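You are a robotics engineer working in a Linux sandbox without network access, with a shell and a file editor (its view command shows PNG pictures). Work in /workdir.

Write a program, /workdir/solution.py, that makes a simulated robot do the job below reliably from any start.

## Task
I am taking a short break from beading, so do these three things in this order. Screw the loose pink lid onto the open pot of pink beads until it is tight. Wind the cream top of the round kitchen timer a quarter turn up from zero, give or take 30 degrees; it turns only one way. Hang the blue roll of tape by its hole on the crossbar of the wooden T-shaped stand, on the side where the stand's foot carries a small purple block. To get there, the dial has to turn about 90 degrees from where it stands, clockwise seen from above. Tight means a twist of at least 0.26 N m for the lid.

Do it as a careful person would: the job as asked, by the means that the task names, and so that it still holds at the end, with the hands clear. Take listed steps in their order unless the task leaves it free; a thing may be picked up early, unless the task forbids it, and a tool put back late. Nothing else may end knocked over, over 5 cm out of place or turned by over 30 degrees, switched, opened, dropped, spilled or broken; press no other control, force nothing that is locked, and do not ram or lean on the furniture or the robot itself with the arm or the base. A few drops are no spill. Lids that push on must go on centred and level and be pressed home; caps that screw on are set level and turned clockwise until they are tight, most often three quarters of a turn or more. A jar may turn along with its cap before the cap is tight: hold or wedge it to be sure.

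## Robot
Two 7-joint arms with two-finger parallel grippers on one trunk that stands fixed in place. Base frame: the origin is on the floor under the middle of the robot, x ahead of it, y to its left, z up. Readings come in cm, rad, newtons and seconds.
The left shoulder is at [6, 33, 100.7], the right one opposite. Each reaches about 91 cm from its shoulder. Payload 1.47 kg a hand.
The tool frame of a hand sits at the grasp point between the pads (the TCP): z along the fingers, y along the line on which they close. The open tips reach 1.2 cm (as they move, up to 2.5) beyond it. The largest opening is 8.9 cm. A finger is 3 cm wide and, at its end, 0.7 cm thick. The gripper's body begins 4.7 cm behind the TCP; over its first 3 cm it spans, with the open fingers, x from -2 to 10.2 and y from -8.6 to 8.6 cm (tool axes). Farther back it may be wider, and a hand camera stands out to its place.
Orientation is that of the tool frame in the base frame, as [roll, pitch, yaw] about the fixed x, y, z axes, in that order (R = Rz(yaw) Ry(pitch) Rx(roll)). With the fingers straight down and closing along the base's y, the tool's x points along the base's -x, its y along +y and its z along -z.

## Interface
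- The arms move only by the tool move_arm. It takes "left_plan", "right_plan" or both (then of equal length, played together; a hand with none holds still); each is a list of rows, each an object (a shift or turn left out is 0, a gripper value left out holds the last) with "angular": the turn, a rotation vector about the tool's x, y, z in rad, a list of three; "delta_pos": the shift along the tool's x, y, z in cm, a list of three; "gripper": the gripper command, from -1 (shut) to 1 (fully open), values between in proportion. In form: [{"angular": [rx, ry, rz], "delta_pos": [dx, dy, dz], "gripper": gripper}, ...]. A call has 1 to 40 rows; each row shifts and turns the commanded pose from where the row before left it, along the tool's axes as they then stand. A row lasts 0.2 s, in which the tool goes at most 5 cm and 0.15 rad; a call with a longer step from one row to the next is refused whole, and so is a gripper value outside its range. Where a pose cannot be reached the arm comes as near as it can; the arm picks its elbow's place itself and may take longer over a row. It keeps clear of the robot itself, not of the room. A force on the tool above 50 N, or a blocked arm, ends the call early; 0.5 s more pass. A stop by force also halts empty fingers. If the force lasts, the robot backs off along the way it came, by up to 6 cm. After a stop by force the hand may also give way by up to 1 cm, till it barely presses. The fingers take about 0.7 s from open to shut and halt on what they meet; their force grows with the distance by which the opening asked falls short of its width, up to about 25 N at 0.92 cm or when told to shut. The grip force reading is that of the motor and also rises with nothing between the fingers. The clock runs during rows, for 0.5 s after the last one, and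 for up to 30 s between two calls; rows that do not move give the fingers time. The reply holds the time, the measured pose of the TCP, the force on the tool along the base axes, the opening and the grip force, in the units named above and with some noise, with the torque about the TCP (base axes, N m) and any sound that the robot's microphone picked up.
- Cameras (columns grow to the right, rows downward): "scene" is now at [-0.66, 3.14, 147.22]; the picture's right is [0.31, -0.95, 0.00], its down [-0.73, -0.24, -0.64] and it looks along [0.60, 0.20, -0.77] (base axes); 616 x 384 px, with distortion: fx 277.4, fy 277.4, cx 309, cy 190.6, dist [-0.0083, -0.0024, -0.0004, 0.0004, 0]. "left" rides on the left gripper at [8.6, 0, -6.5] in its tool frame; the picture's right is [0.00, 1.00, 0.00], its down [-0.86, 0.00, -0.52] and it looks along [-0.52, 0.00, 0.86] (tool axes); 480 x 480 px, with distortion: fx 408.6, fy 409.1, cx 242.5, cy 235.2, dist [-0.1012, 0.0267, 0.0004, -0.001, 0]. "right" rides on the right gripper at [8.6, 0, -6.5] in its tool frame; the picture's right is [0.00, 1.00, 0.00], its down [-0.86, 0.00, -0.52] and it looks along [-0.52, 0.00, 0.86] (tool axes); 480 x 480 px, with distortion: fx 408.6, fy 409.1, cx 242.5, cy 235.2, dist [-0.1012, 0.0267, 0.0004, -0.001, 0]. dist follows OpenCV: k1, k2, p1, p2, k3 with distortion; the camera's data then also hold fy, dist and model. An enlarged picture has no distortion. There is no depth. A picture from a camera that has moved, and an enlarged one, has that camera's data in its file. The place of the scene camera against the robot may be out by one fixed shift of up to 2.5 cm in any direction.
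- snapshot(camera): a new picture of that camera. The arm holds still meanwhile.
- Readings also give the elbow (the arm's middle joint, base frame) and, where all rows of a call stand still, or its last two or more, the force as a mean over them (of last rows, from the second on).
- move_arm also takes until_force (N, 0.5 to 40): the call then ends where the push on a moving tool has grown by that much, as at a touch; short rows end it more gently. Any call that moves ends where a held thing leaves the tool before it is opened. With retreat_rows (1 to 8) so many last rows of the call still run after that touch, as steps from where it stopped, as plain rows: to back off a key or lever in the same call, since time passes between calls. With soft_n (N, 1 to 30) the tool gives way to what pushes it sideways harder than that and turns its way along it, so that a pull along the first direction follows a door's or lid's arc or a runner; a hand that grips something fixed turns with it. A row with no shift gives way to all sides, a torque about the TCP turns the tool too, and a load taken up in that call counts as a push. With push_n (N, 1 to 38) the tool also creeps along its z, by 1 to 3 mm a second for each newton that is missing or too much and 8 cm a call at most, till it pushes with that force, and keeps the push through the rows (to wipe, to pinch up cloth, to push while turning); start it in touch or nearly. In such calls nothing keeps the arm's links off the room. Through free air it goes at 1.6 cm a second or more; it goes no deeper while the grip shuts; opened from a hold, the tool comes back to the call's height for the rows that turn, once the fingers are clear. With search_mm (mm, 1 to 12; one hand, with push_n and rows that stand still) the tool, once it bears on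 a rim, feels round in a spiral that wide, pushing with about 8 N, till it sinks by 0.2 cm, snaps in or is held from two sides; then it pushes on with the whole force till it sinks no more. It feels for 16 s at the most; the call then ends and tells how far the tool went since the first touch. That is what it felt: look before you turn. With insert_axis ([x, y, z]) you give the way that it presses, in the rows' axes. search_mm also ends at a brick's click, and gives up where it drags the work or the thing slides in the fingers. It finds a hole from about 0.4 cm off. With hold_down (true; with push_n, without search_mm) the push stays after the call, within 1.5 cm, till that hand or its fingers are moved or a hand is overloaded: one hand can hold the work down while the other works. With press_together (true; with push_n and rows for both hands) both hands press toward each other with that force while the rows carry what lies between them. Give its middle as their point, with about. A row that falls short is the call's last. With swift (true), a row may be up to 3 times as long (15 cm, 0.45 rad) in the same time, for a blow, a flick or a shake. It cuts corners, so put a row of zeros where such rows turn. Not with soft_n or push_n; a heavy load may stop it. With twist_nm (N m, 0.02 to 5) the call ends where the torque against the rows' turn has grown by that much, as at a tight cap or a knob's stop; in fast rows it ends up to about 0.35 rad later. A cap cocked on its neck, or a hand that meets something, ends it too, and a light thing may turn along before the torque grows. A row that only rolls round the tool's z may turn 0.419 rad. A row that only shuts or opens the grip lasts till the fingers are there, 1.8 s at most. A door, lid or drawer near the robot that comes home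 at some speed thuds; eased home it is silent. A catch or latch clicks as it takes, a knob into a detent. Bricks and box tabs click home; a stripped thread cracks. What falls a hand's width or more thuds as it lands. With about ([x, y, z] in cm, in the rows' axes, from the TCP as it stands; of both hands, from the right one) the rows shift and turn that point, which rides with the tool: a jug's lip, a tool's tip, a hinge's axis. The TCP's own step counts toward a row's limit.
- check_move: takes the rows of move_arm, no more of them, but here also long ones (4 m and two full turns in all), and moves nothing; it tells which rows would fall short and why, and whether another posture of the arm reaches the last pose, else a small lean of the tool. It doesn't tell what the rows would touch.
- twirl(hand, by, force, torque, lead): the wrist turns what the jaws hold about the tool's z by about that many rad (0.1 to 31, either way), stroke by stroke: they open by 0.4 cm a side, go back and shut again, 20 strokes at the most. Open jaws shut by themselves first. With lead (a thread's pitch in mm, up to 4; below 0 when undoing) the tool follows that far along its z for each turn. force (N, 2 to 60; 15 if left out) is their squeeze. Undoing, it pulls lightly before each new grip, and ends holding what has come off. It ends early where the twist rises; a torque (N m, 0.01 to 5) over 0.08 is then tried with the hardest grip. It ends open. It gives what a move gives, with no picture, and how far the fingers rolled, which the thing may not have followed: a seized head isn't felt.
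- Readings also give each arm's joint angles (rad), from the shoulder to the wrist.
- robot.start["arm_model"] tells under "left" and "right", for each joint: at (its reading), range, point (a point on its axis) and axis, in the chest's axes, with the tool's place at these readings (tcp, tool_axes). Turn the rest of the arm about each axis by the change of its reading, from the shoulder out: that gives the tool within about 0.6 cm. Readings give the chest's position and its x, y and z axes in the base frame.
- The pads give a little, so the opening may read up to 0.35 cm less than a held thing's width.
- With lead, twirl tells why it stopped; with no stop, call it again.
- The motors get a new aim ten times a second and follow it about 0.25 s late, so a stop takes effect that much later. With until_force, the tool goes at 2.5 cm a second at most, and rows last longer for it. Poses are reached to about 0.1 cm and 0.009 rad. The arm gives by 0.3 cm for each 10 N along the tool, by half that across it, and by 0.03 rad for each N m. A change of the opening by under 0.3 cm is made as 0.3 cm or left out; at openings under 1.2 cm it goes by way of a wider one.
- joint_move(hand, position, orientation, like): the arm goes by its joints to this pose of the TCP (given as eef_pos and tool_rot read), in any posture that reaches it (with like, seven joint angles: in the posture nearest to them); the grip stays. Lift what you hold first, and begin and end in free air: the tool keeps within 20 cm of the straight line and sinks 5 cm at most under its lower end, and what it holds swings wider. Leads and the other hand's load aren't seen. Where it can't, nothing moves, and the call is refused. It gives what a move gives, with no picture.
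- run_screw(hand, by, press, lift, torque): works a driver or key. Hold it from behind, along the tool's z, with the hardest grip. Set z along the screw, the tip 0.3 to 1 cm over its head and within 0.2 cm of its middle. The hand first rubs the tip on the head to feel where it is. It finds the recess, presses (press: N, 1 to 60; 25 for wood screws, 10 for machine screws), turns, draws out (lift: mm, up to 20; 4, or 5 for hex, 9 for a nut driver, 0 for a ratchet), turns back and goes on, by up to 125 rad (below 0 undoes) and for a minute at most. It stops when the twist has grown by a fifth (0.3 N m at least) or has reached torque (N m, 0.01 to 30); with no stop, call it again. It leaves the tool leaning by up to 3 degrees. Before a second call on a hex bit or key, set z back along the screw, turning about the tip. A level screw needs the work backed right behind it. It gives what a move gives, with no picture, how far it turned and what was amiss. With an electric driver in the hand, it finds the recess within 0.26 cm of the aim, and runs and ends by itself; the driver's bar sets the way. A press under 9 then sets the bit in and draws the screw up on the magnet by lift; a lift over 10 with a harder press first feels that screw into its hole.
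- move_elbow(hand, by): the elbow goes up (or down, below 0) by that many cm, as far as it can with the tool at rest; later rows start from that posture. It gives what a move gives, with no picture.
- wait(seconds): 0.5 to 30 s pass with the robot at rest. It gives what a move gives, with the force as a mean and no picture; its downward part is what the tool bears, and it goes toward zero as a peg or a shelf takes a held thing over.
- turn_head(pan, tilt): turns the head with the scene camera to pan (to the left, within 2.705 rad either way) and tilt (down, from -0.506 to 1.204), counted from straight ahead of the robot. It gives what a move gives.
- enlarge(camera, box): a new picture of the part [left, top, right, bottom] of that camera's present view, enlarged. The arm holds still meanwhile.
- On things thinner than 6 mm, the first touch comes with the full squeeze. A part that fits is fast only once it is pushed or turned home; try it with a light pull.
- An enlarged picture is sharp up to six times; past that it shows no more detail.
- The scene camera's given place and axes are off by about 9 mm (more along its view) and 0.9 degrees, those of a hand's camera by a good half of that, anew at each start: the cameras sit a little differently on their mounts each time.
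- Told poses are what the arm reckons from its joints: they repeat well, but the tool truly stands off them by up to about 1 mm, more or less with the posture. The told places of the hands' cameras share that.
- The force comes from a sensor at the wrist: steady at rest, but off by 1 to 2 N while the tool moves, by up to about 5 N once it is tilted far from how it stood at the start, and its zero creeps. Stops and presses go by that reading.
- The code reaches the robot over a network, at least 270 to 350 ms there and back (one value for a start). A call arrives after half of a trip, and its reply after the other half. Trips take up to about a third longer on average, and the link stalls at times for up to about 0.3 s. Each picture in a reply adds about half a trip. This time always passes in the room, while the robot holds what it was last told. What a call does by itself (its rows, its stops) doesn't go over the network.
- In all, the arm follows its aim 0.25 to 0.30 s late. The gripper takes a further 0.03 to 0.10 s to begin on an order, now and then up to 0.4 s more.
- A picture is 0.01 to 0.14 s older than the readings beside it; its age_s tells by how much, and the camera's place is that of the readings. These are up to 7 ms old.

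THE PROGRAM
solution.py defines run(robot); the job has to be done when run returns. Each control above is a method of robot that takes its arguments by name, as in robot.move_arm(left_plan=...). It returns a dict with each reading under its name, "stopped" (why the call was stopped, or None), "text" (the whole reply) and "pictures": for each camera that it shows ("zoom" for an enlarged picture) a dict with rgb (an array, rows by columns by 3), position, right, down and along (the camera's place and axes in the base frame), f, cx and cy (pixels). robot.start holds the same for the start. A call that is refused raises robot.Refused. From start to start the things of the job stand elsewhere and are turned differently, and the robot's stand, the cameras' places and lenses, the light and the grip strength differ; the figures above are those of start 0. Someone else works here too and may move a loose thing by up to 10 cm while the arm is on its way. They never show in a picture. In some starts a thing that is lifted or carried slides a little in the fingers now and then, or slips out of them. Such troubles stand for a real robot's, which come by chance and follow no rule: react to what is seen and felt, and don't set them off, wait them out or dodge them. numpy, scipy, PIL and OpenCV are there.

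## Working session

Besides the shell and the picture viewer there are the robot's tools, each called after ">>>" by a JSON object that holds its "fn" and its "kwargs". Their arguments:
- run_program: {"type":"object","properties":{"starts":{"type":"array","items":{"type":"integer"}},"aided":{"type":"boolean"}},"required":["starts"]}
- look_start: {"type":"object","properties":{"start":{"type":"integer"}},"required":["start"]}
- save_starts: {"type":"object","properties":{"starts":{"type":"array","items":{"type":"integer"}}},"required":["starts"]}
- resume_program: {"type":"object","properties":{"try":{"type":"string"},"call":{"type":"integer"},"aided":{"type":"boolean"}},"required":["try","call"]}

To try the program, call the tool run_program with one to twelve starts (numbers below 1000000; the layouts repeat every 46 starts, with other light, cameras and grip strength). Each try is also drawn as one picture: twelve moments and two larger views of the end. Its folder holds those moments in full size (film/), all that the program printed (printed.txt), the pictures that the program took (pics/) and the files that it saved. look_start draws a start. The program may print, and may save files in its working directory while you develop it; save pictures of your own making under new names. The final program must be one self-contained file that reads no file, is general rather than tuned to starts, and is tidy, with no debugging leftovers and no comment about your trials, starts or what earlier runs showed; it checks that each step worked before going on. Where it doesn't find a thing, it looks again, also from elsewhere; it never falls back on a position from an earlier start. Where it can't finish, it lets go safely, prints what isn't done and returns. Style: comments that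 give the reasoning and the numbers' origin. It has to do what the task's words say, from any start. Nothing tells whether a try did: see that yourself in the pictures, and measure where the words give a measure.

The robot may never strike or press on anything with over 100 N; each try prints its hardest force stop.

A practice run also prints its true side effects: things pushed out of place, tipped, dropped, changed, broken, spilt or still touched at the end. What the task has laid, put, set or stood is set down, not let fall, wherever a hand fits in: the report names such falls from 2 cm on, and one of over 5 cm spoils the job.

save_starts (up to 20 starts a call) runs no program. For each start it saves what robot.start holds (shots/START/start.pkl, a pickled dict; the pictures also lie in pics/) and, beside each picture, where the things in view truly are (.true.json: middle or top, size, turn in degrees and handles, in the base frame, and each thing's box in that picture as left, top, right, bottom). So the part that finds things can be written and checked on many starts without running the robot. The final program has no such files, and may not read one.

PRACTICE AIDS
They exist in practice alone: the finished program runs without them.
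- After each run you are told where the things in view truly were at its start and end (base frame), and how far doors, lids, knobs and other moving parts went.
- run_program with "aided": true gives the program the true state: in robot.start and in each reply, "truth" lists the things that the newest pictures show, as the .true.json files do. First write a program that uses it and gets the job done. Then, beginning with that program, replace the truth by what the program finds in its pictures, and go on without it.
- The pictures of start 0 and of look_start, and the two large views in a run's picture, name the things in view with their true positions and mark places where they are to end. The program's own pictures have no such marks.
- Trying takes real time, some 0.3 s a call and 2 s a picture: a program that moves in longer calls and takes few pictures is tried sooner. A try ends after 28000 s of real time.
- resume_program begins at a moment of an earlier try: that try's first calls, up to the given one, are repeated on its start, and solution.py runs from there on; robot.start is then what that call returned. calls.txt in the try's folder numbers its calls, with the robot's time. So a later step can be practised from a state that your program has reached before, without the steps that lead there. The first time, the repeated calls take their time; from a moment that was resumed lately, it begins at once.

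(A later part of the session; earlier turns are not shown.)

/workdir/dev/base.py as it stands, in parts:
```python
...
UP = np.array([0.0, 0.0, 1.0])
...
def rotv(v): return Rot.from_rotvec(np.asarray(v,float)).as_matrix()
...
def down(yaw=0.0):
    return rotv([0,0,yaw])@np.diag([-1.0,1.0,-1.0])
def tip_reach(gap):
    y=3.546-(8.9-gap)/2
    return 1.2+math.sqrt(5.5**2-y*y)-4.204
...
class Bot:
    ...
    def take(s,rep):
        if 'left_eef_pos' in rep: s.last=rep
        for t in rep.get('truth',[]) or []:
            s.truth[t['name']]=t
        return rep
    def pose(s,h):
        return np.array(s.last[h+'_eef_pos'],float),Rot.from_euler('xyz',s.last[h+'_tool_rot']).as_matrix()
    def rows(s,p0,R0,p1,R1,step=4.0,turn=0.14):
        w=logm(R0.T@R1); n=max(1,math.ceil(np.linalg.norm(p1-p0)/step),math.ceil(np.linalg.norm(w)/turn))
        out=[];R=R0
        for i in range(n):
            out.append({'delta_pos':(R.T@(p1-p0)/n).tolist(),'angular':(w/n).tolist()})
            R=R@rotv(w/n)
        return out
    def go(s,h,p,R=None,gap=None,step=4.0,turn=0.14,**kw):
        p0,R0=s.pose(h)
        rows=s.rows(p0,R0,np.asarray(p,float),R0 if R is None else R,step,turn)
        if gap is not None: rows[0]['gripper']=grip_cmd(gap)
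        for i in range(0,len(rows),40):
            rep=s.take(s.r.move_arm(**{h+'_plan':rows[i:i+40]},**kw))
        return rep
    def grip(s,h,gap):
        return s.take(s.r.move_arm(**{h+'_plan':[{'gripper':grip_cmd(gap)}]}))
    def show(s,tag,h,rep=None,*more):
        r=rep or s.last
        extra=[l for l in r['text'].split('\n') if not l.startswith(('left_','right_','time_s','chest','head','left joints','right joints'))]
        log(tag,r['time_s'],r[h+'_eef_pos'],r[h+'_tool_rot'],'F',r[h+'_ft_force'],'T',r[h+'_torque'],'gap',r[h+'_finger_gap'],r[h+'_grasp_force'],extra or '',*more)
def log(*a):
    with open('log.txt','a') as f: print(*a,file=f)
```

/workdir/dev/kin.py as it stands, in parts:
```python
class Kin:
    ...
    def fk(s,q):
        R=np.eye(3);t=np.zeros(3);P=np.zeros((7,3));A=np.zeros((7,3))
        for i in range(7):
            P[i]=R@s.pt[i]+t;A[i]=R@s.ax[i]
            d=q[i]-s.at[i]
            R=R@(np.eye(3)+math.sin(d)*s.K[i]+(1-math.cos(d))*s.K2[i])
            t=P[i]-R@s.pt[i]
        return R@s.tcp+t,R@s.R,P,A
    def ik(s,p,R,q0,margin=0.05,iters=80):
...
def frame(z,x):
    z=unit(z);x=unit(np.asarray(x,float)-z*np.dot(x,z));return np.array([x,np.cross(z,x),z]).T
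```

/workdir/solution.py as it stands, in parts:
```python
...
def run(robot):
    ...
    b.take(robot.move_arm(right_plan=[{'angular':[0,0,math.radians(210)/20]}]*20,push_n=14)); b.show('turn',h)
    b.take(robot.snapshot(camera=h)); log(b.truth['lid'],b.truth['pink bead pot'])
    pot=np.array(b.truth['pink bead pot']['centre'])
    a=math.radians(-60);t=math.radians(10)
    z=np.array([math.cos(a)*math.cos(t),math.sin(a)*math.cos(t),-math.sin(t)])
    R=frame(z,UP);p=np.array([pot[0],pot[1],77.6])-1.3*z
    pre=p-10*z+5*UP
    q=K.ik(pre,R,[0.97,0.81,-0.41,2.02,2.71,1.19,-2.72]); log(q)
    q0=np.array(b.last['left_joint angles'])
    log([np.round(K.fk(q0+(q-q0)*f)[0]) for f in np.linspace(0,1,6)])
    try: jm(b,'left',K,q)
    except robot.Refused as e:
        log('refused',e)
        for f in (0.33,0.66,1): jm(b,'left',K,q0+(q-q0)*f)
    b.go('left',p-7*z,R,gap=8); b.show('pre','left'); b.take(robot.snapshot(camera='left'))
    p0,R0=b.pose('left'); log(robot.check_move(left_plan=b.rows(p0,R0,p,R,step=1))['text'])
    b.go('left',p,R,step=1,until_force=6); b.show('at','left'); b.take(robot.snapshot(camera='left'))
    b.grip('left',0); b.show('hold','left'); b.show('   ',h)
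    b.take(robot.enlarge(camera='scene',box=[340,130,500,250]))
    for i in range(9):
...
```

View /workdir/pics/a.png

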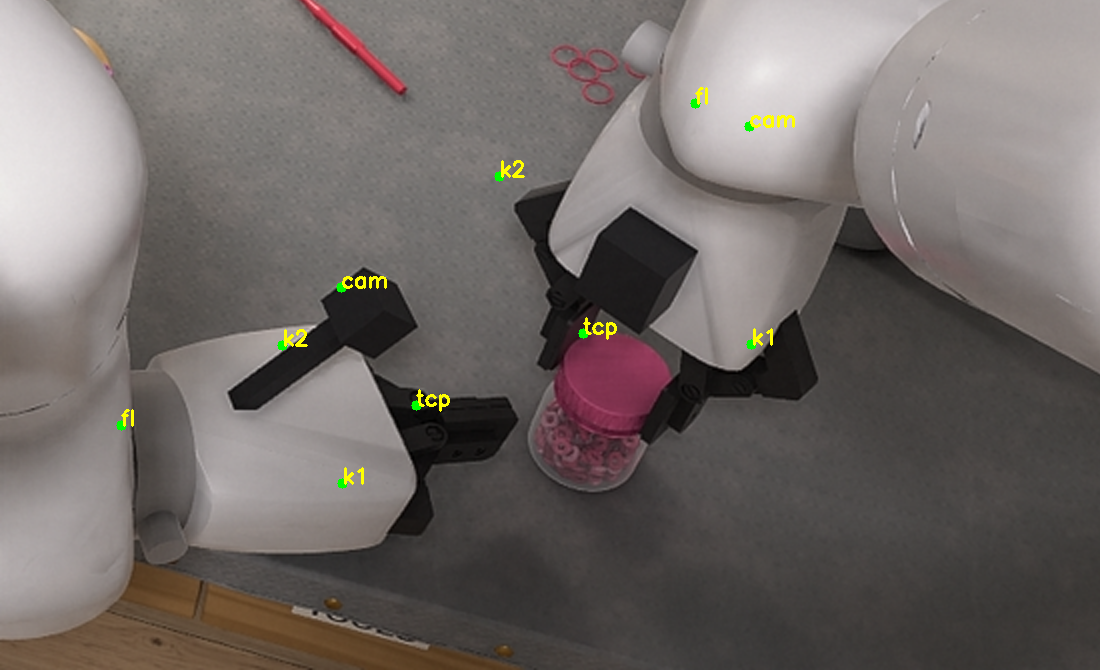

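```bash
cd /workdir/runs/008_start0/; python3 - <<'E'
import cv2,numpy as np,glob
z=cv2.imread('pics/037_zoom.png'); f=cv2.imread('film.png'); print(f.shape)
cv2.imwrite('/workdir/pics/a.png',np.hstack([z,cv2.resize(f[600:,:640][100:300,260:580],(616,385))]))
E
```

```text
(1000, 1280, 3)
```

View /workdir/pics/a.png

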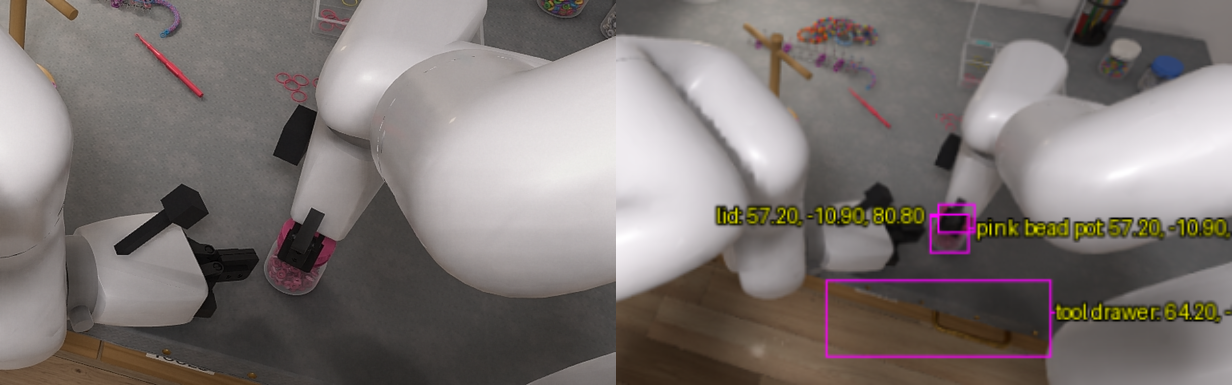

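```bash
cd /workdir/dev; cat > e6.py <<'E'
def jm(b,h,K,q):
    p,R,_,_=K.fk(q)
    b.take(b.r.joint_move(hand=h,position=p.tolist(),orientation=Rot.from_matrix(R).as_euler('xyz').tolist(),like=[float(x) for x in q])); b.show('jm',h,None,np.round(q,2),b.last[h+'_joint angles'])
def run(robot):
    b=Bot(robot); h='right'; K=Kin(robot.start,'left')
    b.go('left',[40,35,108],down()); b.go(h,[56,-30,95],down(-math.radians(150)),gap=4.9)
    a=math.radians(-60);t=math.radians(-25)
    z=np.array([math.cos(a)*math.cos(t),math.sin(a)*math.cos(t),-math.sin(t)])
    R=frame(z,UP)
    q=K.ik(np.array([42,-3,102.]),R,[0.97,0.81,-0.41,2.02,2.71,1.19,-2.72]); jm(b,'left',K,q)
    b.take(robot.snapshot(camera='left')); b.show('side',h)
    b.go(h,[56,-30,95],down(-math.radians(240))); b.take(robot.snapshot(camera='left')); b.show('back',h)
E
cat base.py kin.py e6.py > ../solution.py
```

```text
(no output)
```

>>> {"fn": "run_program", "kwargs": {"starts": [0]}}

```text
start 0: the program crashed; ended at 7 s after 3 calls; force stops 0; side effects: none; picture: runs/009_start0/film.png
truly, at the start (base frame, cm): pink bead pot middle [56.8, -11.0, 78.0], turned -99.0 degrees; dial middle [78.0, -23.6, 79.8], turned to 0.0 degrees (shut 0.0, open 355.0); masking tape middle [55.3, 37.9, 76.2], turned 43.0 degrees; stand's bar top [70.7, 18.2, 92.8], turned -126.0 degrees; lid middle [58.0, -20.0, 75.6], turned -90.0 degrees
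truly, at the end (base frame, cm): pink bead pot middle [56.8, -11.0, 78.0], turned -99.0 degrees; dial middle [78.0, -23.6, 79.8], turned to 0.0 degrees (shut 0.0, open 355.0); masking tape middle [55.3, 37.9, 76.2], turned 43.0 degrees; stand's bar top [70.7, 18.2, 92.8], turned -126.0 degrees; lid middle [58.0, -20.0, 75.6], turned -90.0 degrees; kitchen timer middle [78.0, -23.6, 76.7], turned 134.0 degrees; sorting bowl middle [80.0, -35.0, 76.9], turned -90.0 degrees; loose blue loom band middle [74.4, -12.1, 75.1]; tool drawer middle [64.2, -18.0, 65.1], slid to 0.0 (shut 0.0, open 28.0); loose blue loom band middle [76.8, -11.9, 75.2]; loose blue loom band middle [76.5, -10.0, 75.1]; bead tray middle [81.0, -48.5, 75.5], turned -90.0 degrees; loose pink loom band middle [83.1, -9.7, 75.1]; loose pink loom band middle [86.1, -11.9, 75.1]; loose pink loom band middle [84.7, -8.7, 75.2]; loose pink loom band middle [86.0, -9.6, 75.1]
truly, parts that move: dial turns from 0 (shut) to 355 (open) degrees: 0 at the start, 0 to 0 on the way, 0 at the end; tool drawer slides from 0 (shut) to 280 (open) mm: 0 at the start, 0 to 0 on the way, 0 at the end
Traceback (most recent call last):
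  File "solution.py", line 95, in run
    q=K.ik(np.array([42,-3,102.]),R,[0.97,0.81,-0.41,2.02,2.71,1.19,-2.72]); jm(b,'left',K,q)
                                                                             ~~^^^^^^^^^^^^^^
  File "solution.py", line 88, in jm
    b.take(b.r.joint_move(hand=h,position=p.tolist(),orientation=Rot.from_matrix(R).as_euler('xyz').tolist(),like=[float(x) for x in q])); b.show('jm',h,None,np.round(q,2),b.last[h+'_joint angles'])
           ~~~~~~~~~~~~~~^^^^^^^^^^^^^^^^^^^^^^^^^^^^^^^^^^^^^^^^^^^^^^^^^^^^^^^^^^^^^^^^^^^^^^^^^^^^^^^^^^^^^^^^^^^^^^^^^^^^^^^^^^^^^^^
Refused: it found no way there; nothing moved
```

```bash
cd /workdir/runs; d=$(ls -d 0* | tail -1); cd $d; cut -c1-200 log.txt; python3 - <<'E'
import cv2,numpy as np,glob,json,re
from scipy.spatial.transform import Rotation as Rot
L=[l for l in open('log.txt') if l.startswith(('side','back'))]
out=[]
for f,l,ax in zip(sorted(glob.glob('pics/*left.png'))[1:],L,(0,1)):
    p,r=[np.array(eval(x)) for x in re.findall(r'\[[^\]]*\]',l)[:2]]
    R=Rot.from_euler('xyz',r).as_matrix(); c=json.load(open(f[:-3]+'json')); im=cv2.imread(f)
    S=20
    u,v=np.meshgrid(np.arange(-13,13,1/S),np.arange(-24,4,1/S))
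    P=p+u[...,None]*R[:,ax]+v[...,None]*R[:,2]
    d=(P-c['position'])@np.array([c['right'],c['down'],c['along']]).T
    K=np.array([[c['f'],0,c['cx']],[0,c['fy'],c['cy']],[0,0,1]])
    px=cv2.projectPoints(d.reshape(-1,3),np.zeros(3),np.zeros(3),K,np.array(c['dist']))[0].reshape(*u.shape,2).astype(np.float32)
    o=cv2.remap(im,px[...,0],px[...,1],cv2.INTER_CUBIC); o=(255*(o/255.)**0.7).astype(np.uint8)
    for x in range(-12,13,2): cv2.line(o,((x+13)*S,0),((x+13)*S,999),(0,160,0),1); cv2.putText(o,str(x),((x+13)*S,12),0,0.4,(0,0,255),1)
    for x in range(-24,4,2): cv2.line(o,(0,(x+24)*S),(999,(x+24)*S),(0,160,0),1); cv2.putText(o,str(x),(0,(x+24)*S),0,0.4,(0,0,255),1)
    out.append(o)
cv2.imwrite('/workdir/pics/a.png',np.hstack(out))
E
```

```text
cut: log.txt: No such file or directory
Traceback (most recent call last):
  File "<stdin>", line 3, in <module>
FileNotFoundError: [Errno 2] No such file or directory: 'log.txt'
```

View /workdir/pics/a.png

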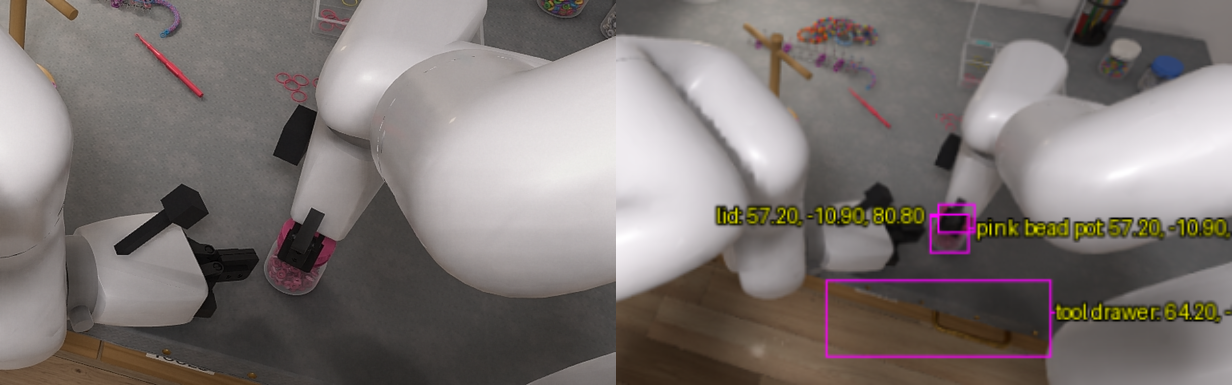

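```bash
cd /workdir/dev; python3 - <<'E'
s=open('e6.py').read()
s=s.replace("; jm(b,'left',K,q)\n","\n    q0=np.array(b.last['left_joint angles'])\n    for f in (.25,.5,.75,1): jm(b,'left',K,q0+(q-q0)*f)\n")
s=s.replace("b.go(h,[56,-30,95],down(-math.radians(150)),gap=4.9)","b.go(h,[56,-30,95],down(-math.radians(150)),gap=4.9); b.go('left',[48,30,108],down())")
open('e6.py','w').write(s)
E
cat base.py kin.py e6.py > ../solution.py
cat > grid.py <<'E'
import cv2,numpy as np,glob,json,re
from scipy.spatial.transform import Rotation as Rot
L=[l for l in open('log.txt') if l.startswith(('side','back'))]
out=[]
for f,l,ax in zip(sorted(glob.glob('pics/*left.png'))[1:],L,(0,1)):
    p,r=[np.array(eval(x)) for x in re.findall(r'\[[^\]]*\]',l)[:2]]
    R=Rot.from_euler('xyz',r).as_matrix(); c=json.load(open(f[:-3]+'json')); im=cv2.imread(f)
    S=20
    u,v=np.meshgrid(np.arange(-13,13,1/S),np.arange(-24,4,1/S))
    P=p+u[...,None]*R[:,ax]+v[...,None]*R[:,2]
    d=(P-c['position'])@np.array([c['right'],c['down'],c['along']]).T
    K=np.array([[c['f'],0,c['cx']],[0,c['fy'],c['cy']],[0,0,1]])
    px=cv2.projectPoints(d.reshape(-1,3),np.zeros(3),np.zeros(3),K,np.array(c['dist']))[0].reshape(*u.shape,2).astype(np.float32)
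    o=cv2.remap(im,px[...,0],px[...,1],cv2.INTER_CUBIC); o=(255*(o/255.)**0.7).astype(np.uint8)
    for x in range(-12,13,2): cv2.line(o,((x+13)*S,0),((x+13)*S,999),(0,160,0),1); cv2.putText(o,str(x),((x+13)*S,12),0,0.4,(0,0,255),1)
    for x in range(-24,4,2): cv2.line(o,(0,(x+24)*S),(999,(x+24)*S),(0,160,0),1); cv2.putText(o,str(x),(0,(x+24)*S),0,0.4,(0,0,255),1)
    out.append(o); print((np.array(c['position'])-p)@R)
cv2.imwrite('/workdir/pics/a.png',np.hstack(out))
E
```

```text
(no output)
```

>>> {"fn": "run_program", "kwargs": {"starts": [0], "aided": true}}

```text
start 0: the program ran to its end; ended at 22 s after 10 calls; force stops 0; side effects: none; picture: runs/010_start0/film.png
truly, at the start (base frame, cm): pink bead pot middle [56.8, -11.0, 78.0], turned -99.0 degrees; dial middle [78.0, -23.6, 79.8], turned to 0.0 degrees (shut 0.0, open 355.0); masking tape middle [55.3, 37.9, 76.2], turned 43.0 degrees; stand's bar top [70.7, 18.2, 92.8], turned -126.0 degrees; lid middle [58.0, -20.0, 75.6], turned -90.0 degrees
truly, at the end (base frame, cm): pink bead pot middle [56.8, -11.0, 78.0], turned -99.0 degrees; dial middle [78.0, -23.6, 79.8], turned to 0.0 degrees (shut 0.0, open 355.0); stand's bar top [70.7, 18.2, 92.8], turned -126.0 degrees; lid middle [58.0, -20.0, 75.6], turned -90.0 degrees; kitchen timer middle [78.0, -23.6, 76.7], turned 134.0 degrees; sorting bowl middle [80.0, -35.0, 76.9], turned -90.0 degrees; tool drawer middle [64.2, -18.0, 65.1], slid to 0.0 (shut 0.0, open 28.0); pink pony bead middle [82.7, -45.2, 75.7], turned -73.0 degrees; bead tray middle [81.0, -48.5, 75.5], turned -90.0 degrees
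truly, parts that move: dial turns from 0 (shut) to 355 (open) degrees: 0 at the start, 0 to 0 on the way, 0 at the end; tool drawer slides from 0 (shut) to 280 (open) mm: 0 at the start, 0 to 0 on the way, 0 at the end
```

```bash
cd /workdir/runs; d=$(ls -d 0* | tail -1); cd $d; cut -c1-60,130-300 log.txt; python3 /workdir/dev/grid.py
```

```text
jm 12.0 [35.82, 10.77, 102.85] [-2.595, -0.499, 3.032] F [0..12  0.52  1.52 -2.89] [1.004, -0.194, -0.698, 2.121, 0.518, 1.522, -2.892]
jm 13.9 [29.29, -2.5, 105.66] [-1.859, -0.911, 2.744] F [0.22.32  1.26  1.6  -2.91] [1.08, -0.082, -0.677, 2.314, 1.257, 1.599, -2.908]
jm 15.9 [33.19, -7.87, 107.43] [-0.82, -1.095, 2.258] F [0.22.52  2.01  1.69 -2.93] [1.114, 0.04, -0.623, 2.515, 2.007, 1.691, -2.927]
jm 17.9 [42.03, -2.96, 101.98] [-0.003, -1.135, 2.093] F [0.2.71  2.75  1.77 -2.96] [0.993, 0.155, -0.412, 2.712, 2.742, 1.773, -2.958]
side 17.9 [55.94, -30.03, 95.03] [-3.139, -0.001, 0.522] F [
back 21.8 [56.02, -29.96, 95.04] [3.141, 0.0, -1.052] F [-0.
[  1.43775094 -39.77286161 -11.93549125]
[-39.73370876  -1.19202567 -12.04070857]
```

View /workdir/pics/a.png

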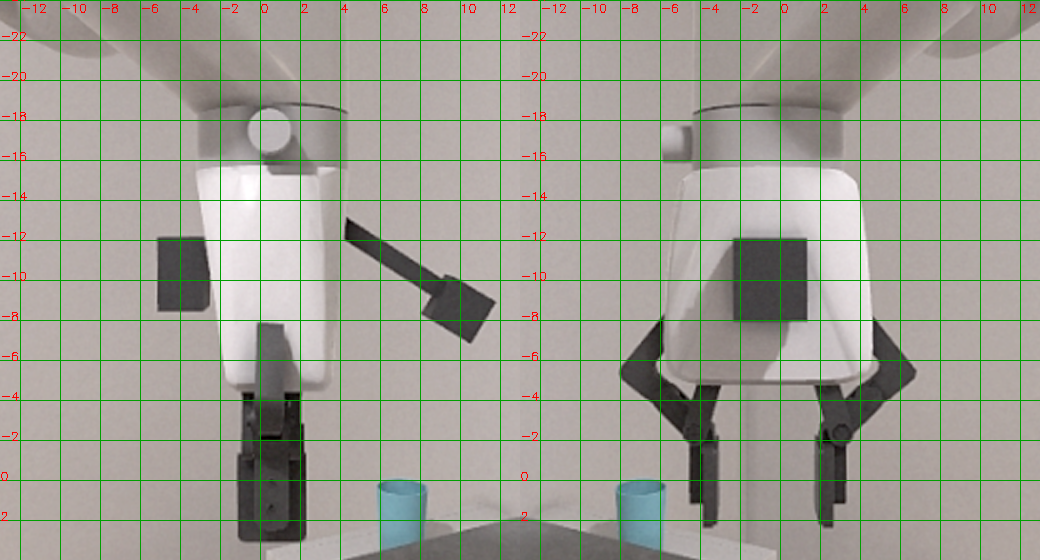

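```bash
cd /workdir
cd dev; cat > e5.py <<'E'
def jm(b,h,K,q):
    p,R,_,_=K.fk(q)
    b.take(b.r.joint_move(hand=h,position=p.tolist(),orientation=Rot.from_matrix(R).as_euler('xyz').tolist(),like=[float(x) for x in q]))
def spin(b,h,c,ang,n,still=0,**kw):
    p,R=b.pose(h); rows=[]
    for i in range(n):
        Q=rotv([0,0,ang/n]); p1=c+Q@(p-c); R1=Q@R
        rows+=b.rows(p,R,p1,R1); p,R=p1,R1
    return b.take(b.r.move_arm(**{h+'_plan':rows+[{}]*still},**kw))
def run(robot):
    b=Bot(robot); h='right'; K=Kin(robot.start,'left')
    lid=np.array(b.truth['lid']['centre']); pot=np.array(b.truth['pink bead pot']['centre'])
    b.go('left',[40,35,108],down())
    b.go(h,[lid[0],lid[1],86],down(0),gap=7)
    b.go(h,[lid[0],lid[1],75+tip_reach(4.9)+0.1],down(0))
    b.grip(h,0); b.go(h,[lid[0],lid[1],85],down(0))
    b.go(h,[pot[0]+0.25,pot[1],85],down(0)); b.go(h,[pot[0]+0.25,pot[1],84],down(0))
    b.go(h,[pot[0]+0.25,pot[1],81],down(0),step=0.2,until_force=3); b.show('touch',h)
    b.take(robot.move_arm(right_plan=[{'angular':[0,0,math.radians(210)/20]}]*20,push_n=14)); b.show('turn',h)
    b.take(robot.snapshot(camera=h)); log(b.truth['lid'],b.truth['pink bead pot'])
    pot=np.array(b.truth['pink bead pot']['centre'])
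    a=math.radians(-60);t=math.radians(22)
    u=np.array([math.cos(a),math.sin(a),0])
    c=np.array([pot[0],pot[1],b.pose(h)[0][2]-tip_reach(4.9)+0.05])
    def turner(psi):
        v=rotv([0,0,psi])@u; s=math.radians(20)
        z=-UP*math.cos(s)-v*math.sin(s); return c-tip_reach(4.9)*z,frame(z,v)
    b.grip(h,6.2); b.go(h,*turner(math.radians(30)),step=0.5); b.grip(h,0); b.show('regrip',h)
    z=u*math.cos(t)-UP*math.sin(t)
    R=frame(z,UP);p=np.array([pot[0],pot[1],77.6])-1.5*z
    pre=p-8*z+3*UP
    q=K.ik(pre,R,[0.97,0.81,-0.41,2.02,2.71,1.19,-2.72])
    q0=np.array(b.last['left_joint angles'])
    jm(b,'left',K,q)
    b.go('left',p-6*z,R,gap=7); b.show('pre','left'); b.take(robot.snapshot(camera='left'))
    p0,R0=b.pose('left'); log(robot.check_move(left_plan=b.rows(p0,R0,p,R,step=1))['text'])
    b.go('left',p,R,step=1,until_force=6); b.show('at','left')
    b.grip('left',0); b.show('hold','left'); b.show('   ',h); b.take(robot.snapshot(camera='left'))
    b.take(robot.enlarge(camera='scene',box=[340,130,500,250]))
    for k in range(3):
        for i in range(6):
            spin(b,h,c,-math.radians(10),2,2); b.show('turn',h,None,b.last['left_torque'])
            if b.last['right_torque'][2]>0.4: break
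        else:
            b.grip(h,6.2); b.go(h,*turner(0),step=0.5);b.go(h,*turner(math.radians(30)),step=0.5); b.grip(h,0); b.show('regrip',h)
            continue
        break
    b.take(robot.snapshot(camera=h)); log(b.truth['lid'],b.truth['pink bead pot'])
E
cat base.py kin.py e5.py > ../solution.py
```

```text
(no output)
```

>>> {"fn": "run_program", "kwargs": {"starts": [0], "aided": true}}

```text
start 0: the program ran to its end; ended at 101 s after 52 calls; force stops 0; side effects: bead pot pink is still touched; picture: runs/011_start0/film.png
truly, at the start (base frame, cm): pink bead pot middle [56.8, -11.0, 78.0], turned -99.0 degrees; dial middle [78.0, -23.6, 79.8], turned to 0.0 degrees (shut 0.0, open 355.0); masking tape middle [55.3, 37.9, 76.2], turned 43.0 degrees; stand's bar top [70.7, 18.2, 92.8], turned -126.0 degrees; lid middle [58.0, -20.0, 75.6], turned -90.0 degrees
truly, at the end (base frame, cm): pink bead pot middle [58.2, -11.6, 78.0], turned 74.0 degrees; dial middle [78.0, -23.6, 79.8], turned to 0.0 degrees (shut 0.0, open 355.0); lid middle [64.6, -18.1, 75.6], turned 164.0 degrees; tool drawer middle [64.2, -18.0, 65.1], slid to 0.0 (shut 0.0, open 28.0); loose blue loom band middle [74.9, -16.0, 75.1]; kitchen timer middle [78.0, -23.6, 76.7], turned 134.0 degrees; loose pink loom band middle [82.9, -12.9, 75.1]; loose pink loom band middle [83.1, -9.7, 75.1]; loose pink loom band middle [84.0, -13.0, 75.2]; loose pink loom band middle [84.7, -8.7, 75.2]; loose pink loom band middle [85.7, -7.6, 75.1]; loose pink loom band middle [86.0, -9.6, 75.1]; loose pink loom band middle [86.1, -11.9, 75.1]; loom hook middle [83.8, 5.8, 75.3], turned 48.0 degrees; sorting bowl middle [80.0, -35.0, 76.9], turned -90.0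 degrees; end loop of the fishtail middle [89.1, 7.3, 75.2]
truly, parts that move: dial turns from 0 (shut) to 355 (open) degrees: 0 at the start, 0 to 0 on the way, 0 at the end; tool drawer slides from 0 (shut) to 280 (open) mm: 0 at the start, 0 to 0 on the way, 0 at the end
```

```bash
cd /workdir/runs; d=$(ls -d 0* | tail -1); echo $d; cut -c1-330 $d/log.txt; cd $d/pics; python3 - <<'E'
import cv2,numpy as np,glob
z=cv2.imread(sorted(glob.glob('*zoom.png'))[0]); l=cv2.imread(sorted(glob.glob('*left.png'))[-1])
l=cv2.resize(l,(z.shape[0],z.shape[0]))
cv2.imwrite('/workdir/pics/a.png',np.hstack([z,l]))
E
```

```text
011_start0
touch 15.2 [57.14, -11.09, 83.32] [3.137, -0.002, 3.141] F [0.1, -0.1, 0.6] T [0.0, 0.01, 0.0] gap 4.92 24.5 ["stopped in row 7 (right hand): the force on the tool changed by as much as was asked; the commanded pose now lies on the row's line, as far along as the tool got"]
turn 20.2 [57.51, -11.08, 83.14] [-3.138, -0.011, -0.527] F [0.7, -1.8, 14.5] T [-0.21, -0.04, 0.02] gap 4.92 24.5 
{'name': 'lid', 'centre': [57.5, -11.1, 81.4], 'size': [4.9, 4.9, 1.2], 'yaw': 60.0, 'tilt': 6, 'foot_top_z': [80.6, 82.3]} {'name': 'pink bead pot', 'centre': [58.1, -11.5, 78.0], 'size': [5.2, 5.2, 6.0], 'yaw': 69.0, 'tilt': 0, 'foot_top_z': [75.0, 81.0]}
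regrip 26.5 [58.36, -11.91, 82.11] [3.134, 0.362, -0.524] F [0.0, 0.0, 0.0] T [0.02, 0.02, 0.01] gap 4.92 24.8 
pre 32.1 [54.68, -5.48, 80.47] [-3.142, -1.187, -1.047] F [-0.3, 0.3, 0.6] T [0.05, 0.01, 0.02] gap 6.99 0.1 
every row is in reach
at 36.4 [57.32, -10.3, 78.19] [-3.14, -1.187, -1.049] F [-0.2, 0.1, 0.3] T [0.03, -0.01, 0.02] gap 6.99 0.1 
hold 38.5 [57.28, -10.28, 78.15] [3.141, -1.185, -1.045] F [-0.4, 0.5, 0.7] T [0.05, 0.02, 0.01] gap 5.04 24.2 
    38.5 [58.36, -11.91, 82.11] [3.134, 0.362, -0.524] F [0.3, -0.2, 0.0] T [0.05, 0.05, 0.0] gap 4.92 24.7 
turn 41.4 [58.25, -11.91, 82.12] [3.135, 0.361, -0.696] F [0.2, 0.0, 0.1] T [0.05, 0.02, 0.0] gap 4.92 24.9  [0.06, 0.03, -0.01]
turn 43.2 [58.2, -11.89, 82.05] [3.134, 0.363, -0.876] F [0.5, 0.7, 1.3] T [0.08, -0.02, 0.0] gap 4.92 25.1  [0.06, 0.03, -0.03]
turn 44.9 [58.17, -11.95, 82.11] [3.136, 0.365, -1.049] F [1.9, 0.5, 0.2] T [0.03, -0.01, -0.02] gap 4.92 24.9  [0.01, -0.04, -0.02]
turn 46.6 [58.05, -11.97, 82.13] [3.14, 0.368, -1.22] F [1.7, 1.3, 1.6] T [0.08, -0.07, -0.01] gap 4.92 24.9  [0.03, 0.0, -0.05]
turn 48.4 [57.98, -11.89, 82.12] [-3.138, 0.365, -1.391] F [1.4, 1.4, 2.5] T [0.12, -0.1, 0.01] gap 4.88 25.1  [0.02, 0.05, -0.09]
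turn 50.1 [57.95, -11.92, 82.19] [-3.14, 0.365, -1.567] F [2.4, 1.3, 3.3] T [0.1, -0.11, 0.0] gap 4.88 24.9  [0.0, 0.03, -0.07]
regrip 57.7 [58.91, -11.82, 83.22] [-3.126, 0.347, -0.52] F [0.5, 0.2, 3.1] T [0.43, -0.09, -0.02] gap 4.85 25.1 
turn 59.5 [58.95, -12.15, 83.21] [-3.133, 0.339, -0.7] F [2.8, -0.3, 2.0] T [0.17, -0.1, 0.02] gap 4.85 25.0  [-0.02, -0.04, -0.05]
turn 61.2 [58.88, -12.28, 83.24] [-3.138, 0.338, -0.873] F [3.7, 0.0, 2.0] T [0.02, -0.08, 0.0] gap 4.85 25.6  [0.07, -0.08, -0.05]
turn 62.9 [58.72, -12.38, 83.3] [-3.14, 0.337, -1.047] F [4.5, 0.2, 2.4] T [0.08, -0.1, -0.01] gap 4.85 25.0  [0.08, -0.1, -0.09]
turn 64.7 [58.59, -12.57, 83.27] [-3.133, 0.335, -1.23] F [5.5, -0.6, 2.3] T [0.05, -0.16, -0.05] gap 4.81 24.9  [0.07, -0.1, -0.05]
turn 66.4 [58.4, -12.69, 83.22] [-3.135, 0.332, -1.403] F [5.9, -1.6, 1.1] T [0.04, -0.19, -0.07] gap 4.81 24.9  [0.02, -0.12, -0.03]
turn 68.1 [58.22, -12.76, 83.28] [-3.134, 0.339, -1.58] F [6.5, -1.2, 1.1] T [0.0, -0.19, -0.02] gap 4.81 24.5  [0.03, -0.14, -0.11]
regrip 80.5 [59.06, -11.92, 83.8] [-3.136, 0.349, -0.522] F [0.4, -3.5, 14.8] T [0.03, 0.01, -0.14] gap 3.44 22.7 
turn 82.3 [59.11, -11.99, 83.88] [-3.134, 0.344, -0.695] F [2.4, -2.2, 15.0] T [0.01, -0.13, -0.07] gap 2.93 22.9  [0.25, 0.14, 0.06]
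turn 84.0 [58.92, -11.94, 83.94] [-3.124, 0.347, -0.857] F [2.6, 0.2, 15.1] T [0.15, -0.17, 0.09] gap 2.72 22.9  [0.21, 0.13, -0.1]
turn 86.4 [58.88, -11.91, 84.02] [-3.122, 0.351, -1.03] F [4.1, 1.6, 15.2] T [0.36, -0.24, 0.15] gap 2.53 23.0  [0.12, 0.09, -0.21]
turn 88.1 [58.89, -12.04, 83.88] [-3.112, 0.351, -1.201] F [5.6, 2.6, 12.3] T [0.33, -0.41, -0.01] gap 2.43 21.0  [0.09, 0.14, -0.13]
turn 89.9 [58.78, -12.35, 83.73] [-3.119, 0.344, -1.379] F [7.4, 1.2, 9.0] T [0.17, -0.45, 0.01] gap 2.43 21.4  [0.1, 0.07, -0.16]
turn 92.2 [58.66, -12.61, 83.62] [-3.114, 0.337, -1.56] F [10.5, 0.0, 6.5] T [0.04, -0.44, 0.0] gap 2.32 23.3  [0.1, -0.04, -0.23]
regrip 100.3 [58.81, -11.94, 83.04] [3.14, 0.351, -0.522] F [-1.6, -2.2, 0.5] T [-0.04, 0.05, 0.05] gap 4.2 23.7 
{'name': 'lid', 'centre': [64.6, -18.1, 75.6], 'size': [4.9, 4.9, 1.2], 'yaw': 164.0, 'tilt': 180, 'foot_top_z': [75.0, 76.2]} {'name': 'pink bead pot', 'centre': [58.2, -11.6, 78.0], 'size': [5.2, 5.2, 6.0], 'yaw': 74.0, 'tilt': 0, 'foot_top_z': [75.0, 81.0]}
```

```bash
cd /workdir/dev; sed -i 's/pot\[0\]+0.25/pot[0]-0.05/g' e5.py; cat base.py kin.py e5.py > ../solution.py
```

```text
(no output)
```

>>> {"fn": "run_program", "kwargs": {"starts": [0], "aided": true}}

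```text
start 0: the program ran to its end; ended at 53 s after 27 calls; force stops 0; side effects: bead pot pink is still touched; bead pot pink/cap is still touched; picture: runs/012_start0/film.png
truly, at the start (base frame, cm): pink bead pot middle [56.8, -11.0, 78.0], turned -99.0 degrees; dial middle [78.0, -23.6, 79.8], turned to 0.0 degrees (shut 0.0, open 355.0); masking tape middle [55.3, 37.9, 76.2], turned 43.0 degrees; stand's bar top [70.7, 18.2, 92.8], turned -126.0 degrees; lid middle [58.0, -20.0, 75.6], turned -90.0 degrees
truly, at the end (base frame, cm): pink bead pot middle [57.0, -10.8, 78.2], turned -102.0 degrees; dial middle [78.0, -23.6, 79.8], turned to 0.0 degrees (shut 0.0, open 355.0); masking tape middle [55.3, 37.9, 76.2], turned 43.0 degrees; stand's bar top [70.7, 18.2, 92.8], turned -126.0 degrees; lid middle [57.0, -10.9, 80.9], turned 11.0 degrees; tool drawer middle [64.2, -18.0, 65.1], slid to 0.0 (shut 0.0, open 28.0); loose blue loom band middle [76.5, -10.0, 75.1]; kitchen timer middle [78.0, -23.6, 76.7], turned 134.0 degrees; loose pink loom band middle [82.9, -12.9, 75.1]; loose pink loom band middle [83.1, -9.7, 75.1]; loose pink loom band middle [84.0, -13.0, 75.2]; loose pink loom band middle [84.7, -8.7, 75.2]; loose pink loom band middle [85.7, -7.6, 75.1]; loose pink loom band middle [86.0, -9.6, 75.1]; loose pink loom band middle [86.1, -11.9, 75.1]; loom hook middle [83.8, 5.8, 75.3], turned 48.0 degrees
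truly, parts that move: dial turns from 0 (shut) to 355 (open) degrees: 0 at the start, 0 to 0 on the way, 0 at the end; tool drawer slides from 0 (shut) to 280 (open) mm: 0 at the start, 0 to 0 on the way, 0 at the end
```

```bash
cd /workdir/runs; d=$(ls -d 0* | tail -1); echo $d; cut -c1-230 $d/log.txt; cd $d/pics; python3 - <<'E'
import cv2,numpy as np,glob
z=cv2.imread(sorted(glob.glob('*zoom.png'))[0]); l=cv2.imread(sorted(glob.glob('*left.png'))[-1])
l=cv2.resize(l,(z.shape[0],z.shape[0]))
cv2.imwrite('/workdir/pics/a.png',np.hstack([z,l]))
E
```

```text
012_start0
touch 15.7 [56.75, -11.01, 82.76] [-3.138, 0.002, -3.141] F [0.3, -0.1, 0.2] T [0.01, 0.02, 0.01] gap 4.92 25.0 ["stopped in row 9 (right hand): the force on the tool changed by as much as was asked; the commanded pose now lies on
turn 20.7 [57.05, -10.91, 82.52] [-3.135, -0.009, -0.524] F [0.0, 0.6, 12.8] T [0.07, 0.05, 0.03] gap 4.92 25.0 
{'name': 'lid', 'centre': [57.1, -10.9, 80.8], 'size': [4.9, 4.9, 1.2], 'yaw': 60.0, 'tilt': 0, 'foot_top_z': [80.2, 81.4]} {'name': 'pink bead pot', 'centre': [57.1, -10.9, 78.0], 'size': [5.2, 5.2, 6.0], 'yaw': -115.0, 'tilt': 0
regrip 26.7 [57.46, -11.45, 81.53] [3.133, 0.358, -0.527] F [-0.2, 0.0, -0.3] T [0.01, 0.03, 0.01] gap 4.88 24.8 
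pre 32.3 [53.67, -4.92, 80.53] [-3.14, -1.185, -1.044] F [0.0, 0.5, 0.5] T [0.04, 0.02, -0.03] gap 6.99 0.0 
every row is in reach
at 36.6 [56.36, -9.73, 78.06] [3.14, -1.185, -1.051] F [-0.2, 0.5, 0.5] T [0.04, 0.01, -0.02] gap 6.99 0.1 
hold 42.6 [56.44, -9.63, 78.06] [3.141, -1.185, -1.049] F [0.4, 2.7, 0.2] T [-0.01, -0.02, 0.02] gap 5.87 24.4 
    42.6 [57.45, -11.48, 81.53] [3.129, 0.358, -0.527] F [-0.5, -2.2, 0.3] T [-0.03, 0.11, 0.01] gap 4.88 24.8 
turn 45.5 [57.16, -11.26, 81.55] [3.131, 0.361, -0.69] F [-4.2, 0.2, 1.3] T [0.08, 0.04, 0.26] gap 4.88 24.5  [-0.01, 0.09, -0.19]
turn 47.2 [56.96, -11.03, 81.55] [3.134, 0.368, -0.857] F [-6.8, 2.2, 2.3] T [0.2, 0.07, 0.38] gap 4.88 25.3  [0.02, 0.17, -0.31]
turn 49.0 [57.26, -11.23, 81.66] [3.135, 0.36, -1.047] F [-1.6, 0.9, 3.2] T [0.14, 0.19, 0.05] gap 4.88 25.1  [0.05, -0.11, -0.02]
turn 50.7 [57.21, -11.24, 81.7] [3.135, 0.356, -1.216] F [-1.1, 0.9, 2.5] T [0.17, 0.13, 0.14] gap 4.88 24.7  [0.0, -0.1, -0.11]
turn 52.4 [57.11, -11.4, 81.67] [3.131, 0.36, -1.386] F [-0.9, -0.6, 3.2] T [0.15, 0.31, 0.46] gap 4.88 24.5  [0.03, -0.25, -0.46]
{'name': 'lid', 'centre': [57.0, -10.9, 80.9], 'size': [4.9, 4.9, 1.2], 'yaw': 11.0, 'tilt': 2, 'foot_top_z': [80.2, 81.7]} {'name': 'pink bead pot', 'centre': [57.0, -10.8, 78.2], 'size': [5.2, 5.2, 6.0], 'yaw': -102.0, 'tilt': 2
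```

View /workdir/pics/a.png

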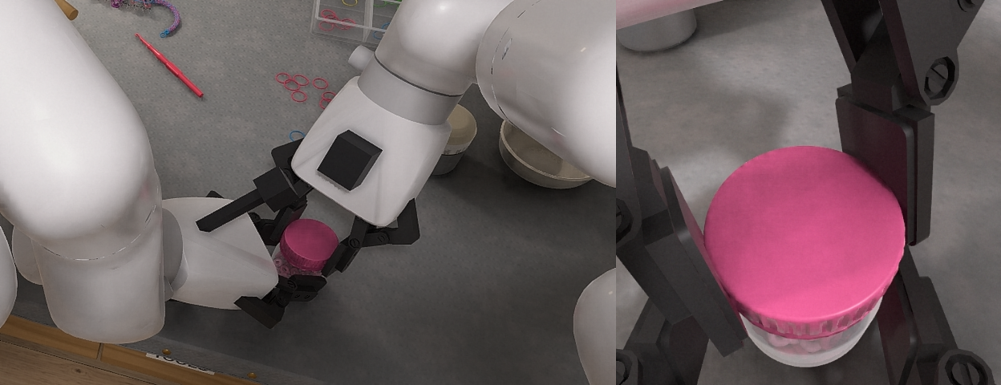

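```bash
cd /workdir/dev; python3 - <<'E'
s=open('e5.py').read()
s=s.replace("    b.grip(h,6.2); b.go(h,*turner(math.radians(30)),step=0.5); b.grip(h,0); b.show('regrip',h)\n    z=","""    b.grip(h,6.2); b.show('open',h); log(turner(math.radians(30))[0]); b.go(h,*turner(math.radians(30)),step=0.5); b.show('moved',h); b.go(h,*turner(math.radians(30)),step=0.5); b.show('moved',h); b.grip(h,0); b.show('regrip',h)\n    z=""")
s=s.replace("b.go(h,*turner(math.radians(30)),step=0.5); b.grip(h,0); b.show('regrip',h)\n            cont","b.go(h,*turner(math.radians(30)),step=0.5); b.show('moved',h); b.go(h,*turner(math.radians(30)),step=0.5); b.grip(h,0); b.show('regrip',h)\n            cont")
s=s.replace("[2]>0.4","[2]>0.5")
open('e5.py','w').write(s)
E
cat base.py kin.py e5.py > ../solution.py
```

```text
(no output)
```

>>> {"fn": "run_program", "kwargs": {"starts": [0], "aided": true}}

```text
start 0: the program ran to its end; ended at 66 s after 37 calls; force stops 0; side effects: bead pot pink is still touched; bead pot pink/cap is still touched; picture: runs/013_start0/film.png
truly, at the start (base frame, cm): pink bead pot middle [56.8, -11.0, 78.0], turned -99.0 degrees; dial middle [78.0, -23.6, 79.8], turned to 0.0 degrees (shut 0.0, open 355.0); masking tape middle [55.3, 37.9, 76.2], turned 43.0 degrees; stand's bar top [70.7, 18.2, 92.8], turned -126.0 degrees; lid middle [58.0, -20.0, 75.6], turned -90.0 degrees
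truly, at the end (base frame, cm): pink bead pot middle [56.9, -10.8, 78.0], turned -126.0 degrees; dial middle [78.0, -23.6, 79.8], turned to 0.0 degrees (shut 0.0, open 355.0); masking tape middle [55.3, 37.9, 76.2], turned 43.0 degrees; stand's bar top [70.7, 18.2, 92.8], turned -126.0 degrees; lid middle [57.0, -10.8, 80.8], turned -27.0 degrees; tool drawer middle [64.2, -18.0, 65.1], slid to 0.0 (shut 0.0, open 28.0); loose blue loom band middle [74.9, -16.0, 75.1]; kitchen timer middle [78.0, -23.6, 76.7], turned 134.0 degrees; loose pink loom band middle [83.1, -9.7, 75.1]; loose pink loom band middle [84.0, -13.0, 75.2]; loose pink loom band middle [84.7, -8.7, 75.2]; loose pink loom band middle [85.7, -7.6, 75.1]; loose pink loom band middle [86.0, -9.6, 75.1]; loose pink loom band middle [86.1, -11.9, 75.1]; loom hook middle [83.8, 5.8, 75.3], turned 48.0 degrees; sorting bowl middle [80.0, -35.0, 76.9], turned -90.0 degrees
truly, parts that move: dial turns from 0 (shut) to 355 (open) degrees: 0 at the start, 0 to 0 on the way, 0 at the end; tool drawer slides from 0 (shut) to 280 (open) mm: 0 at the start, 0 to 0 on the way, 0 at the end
```

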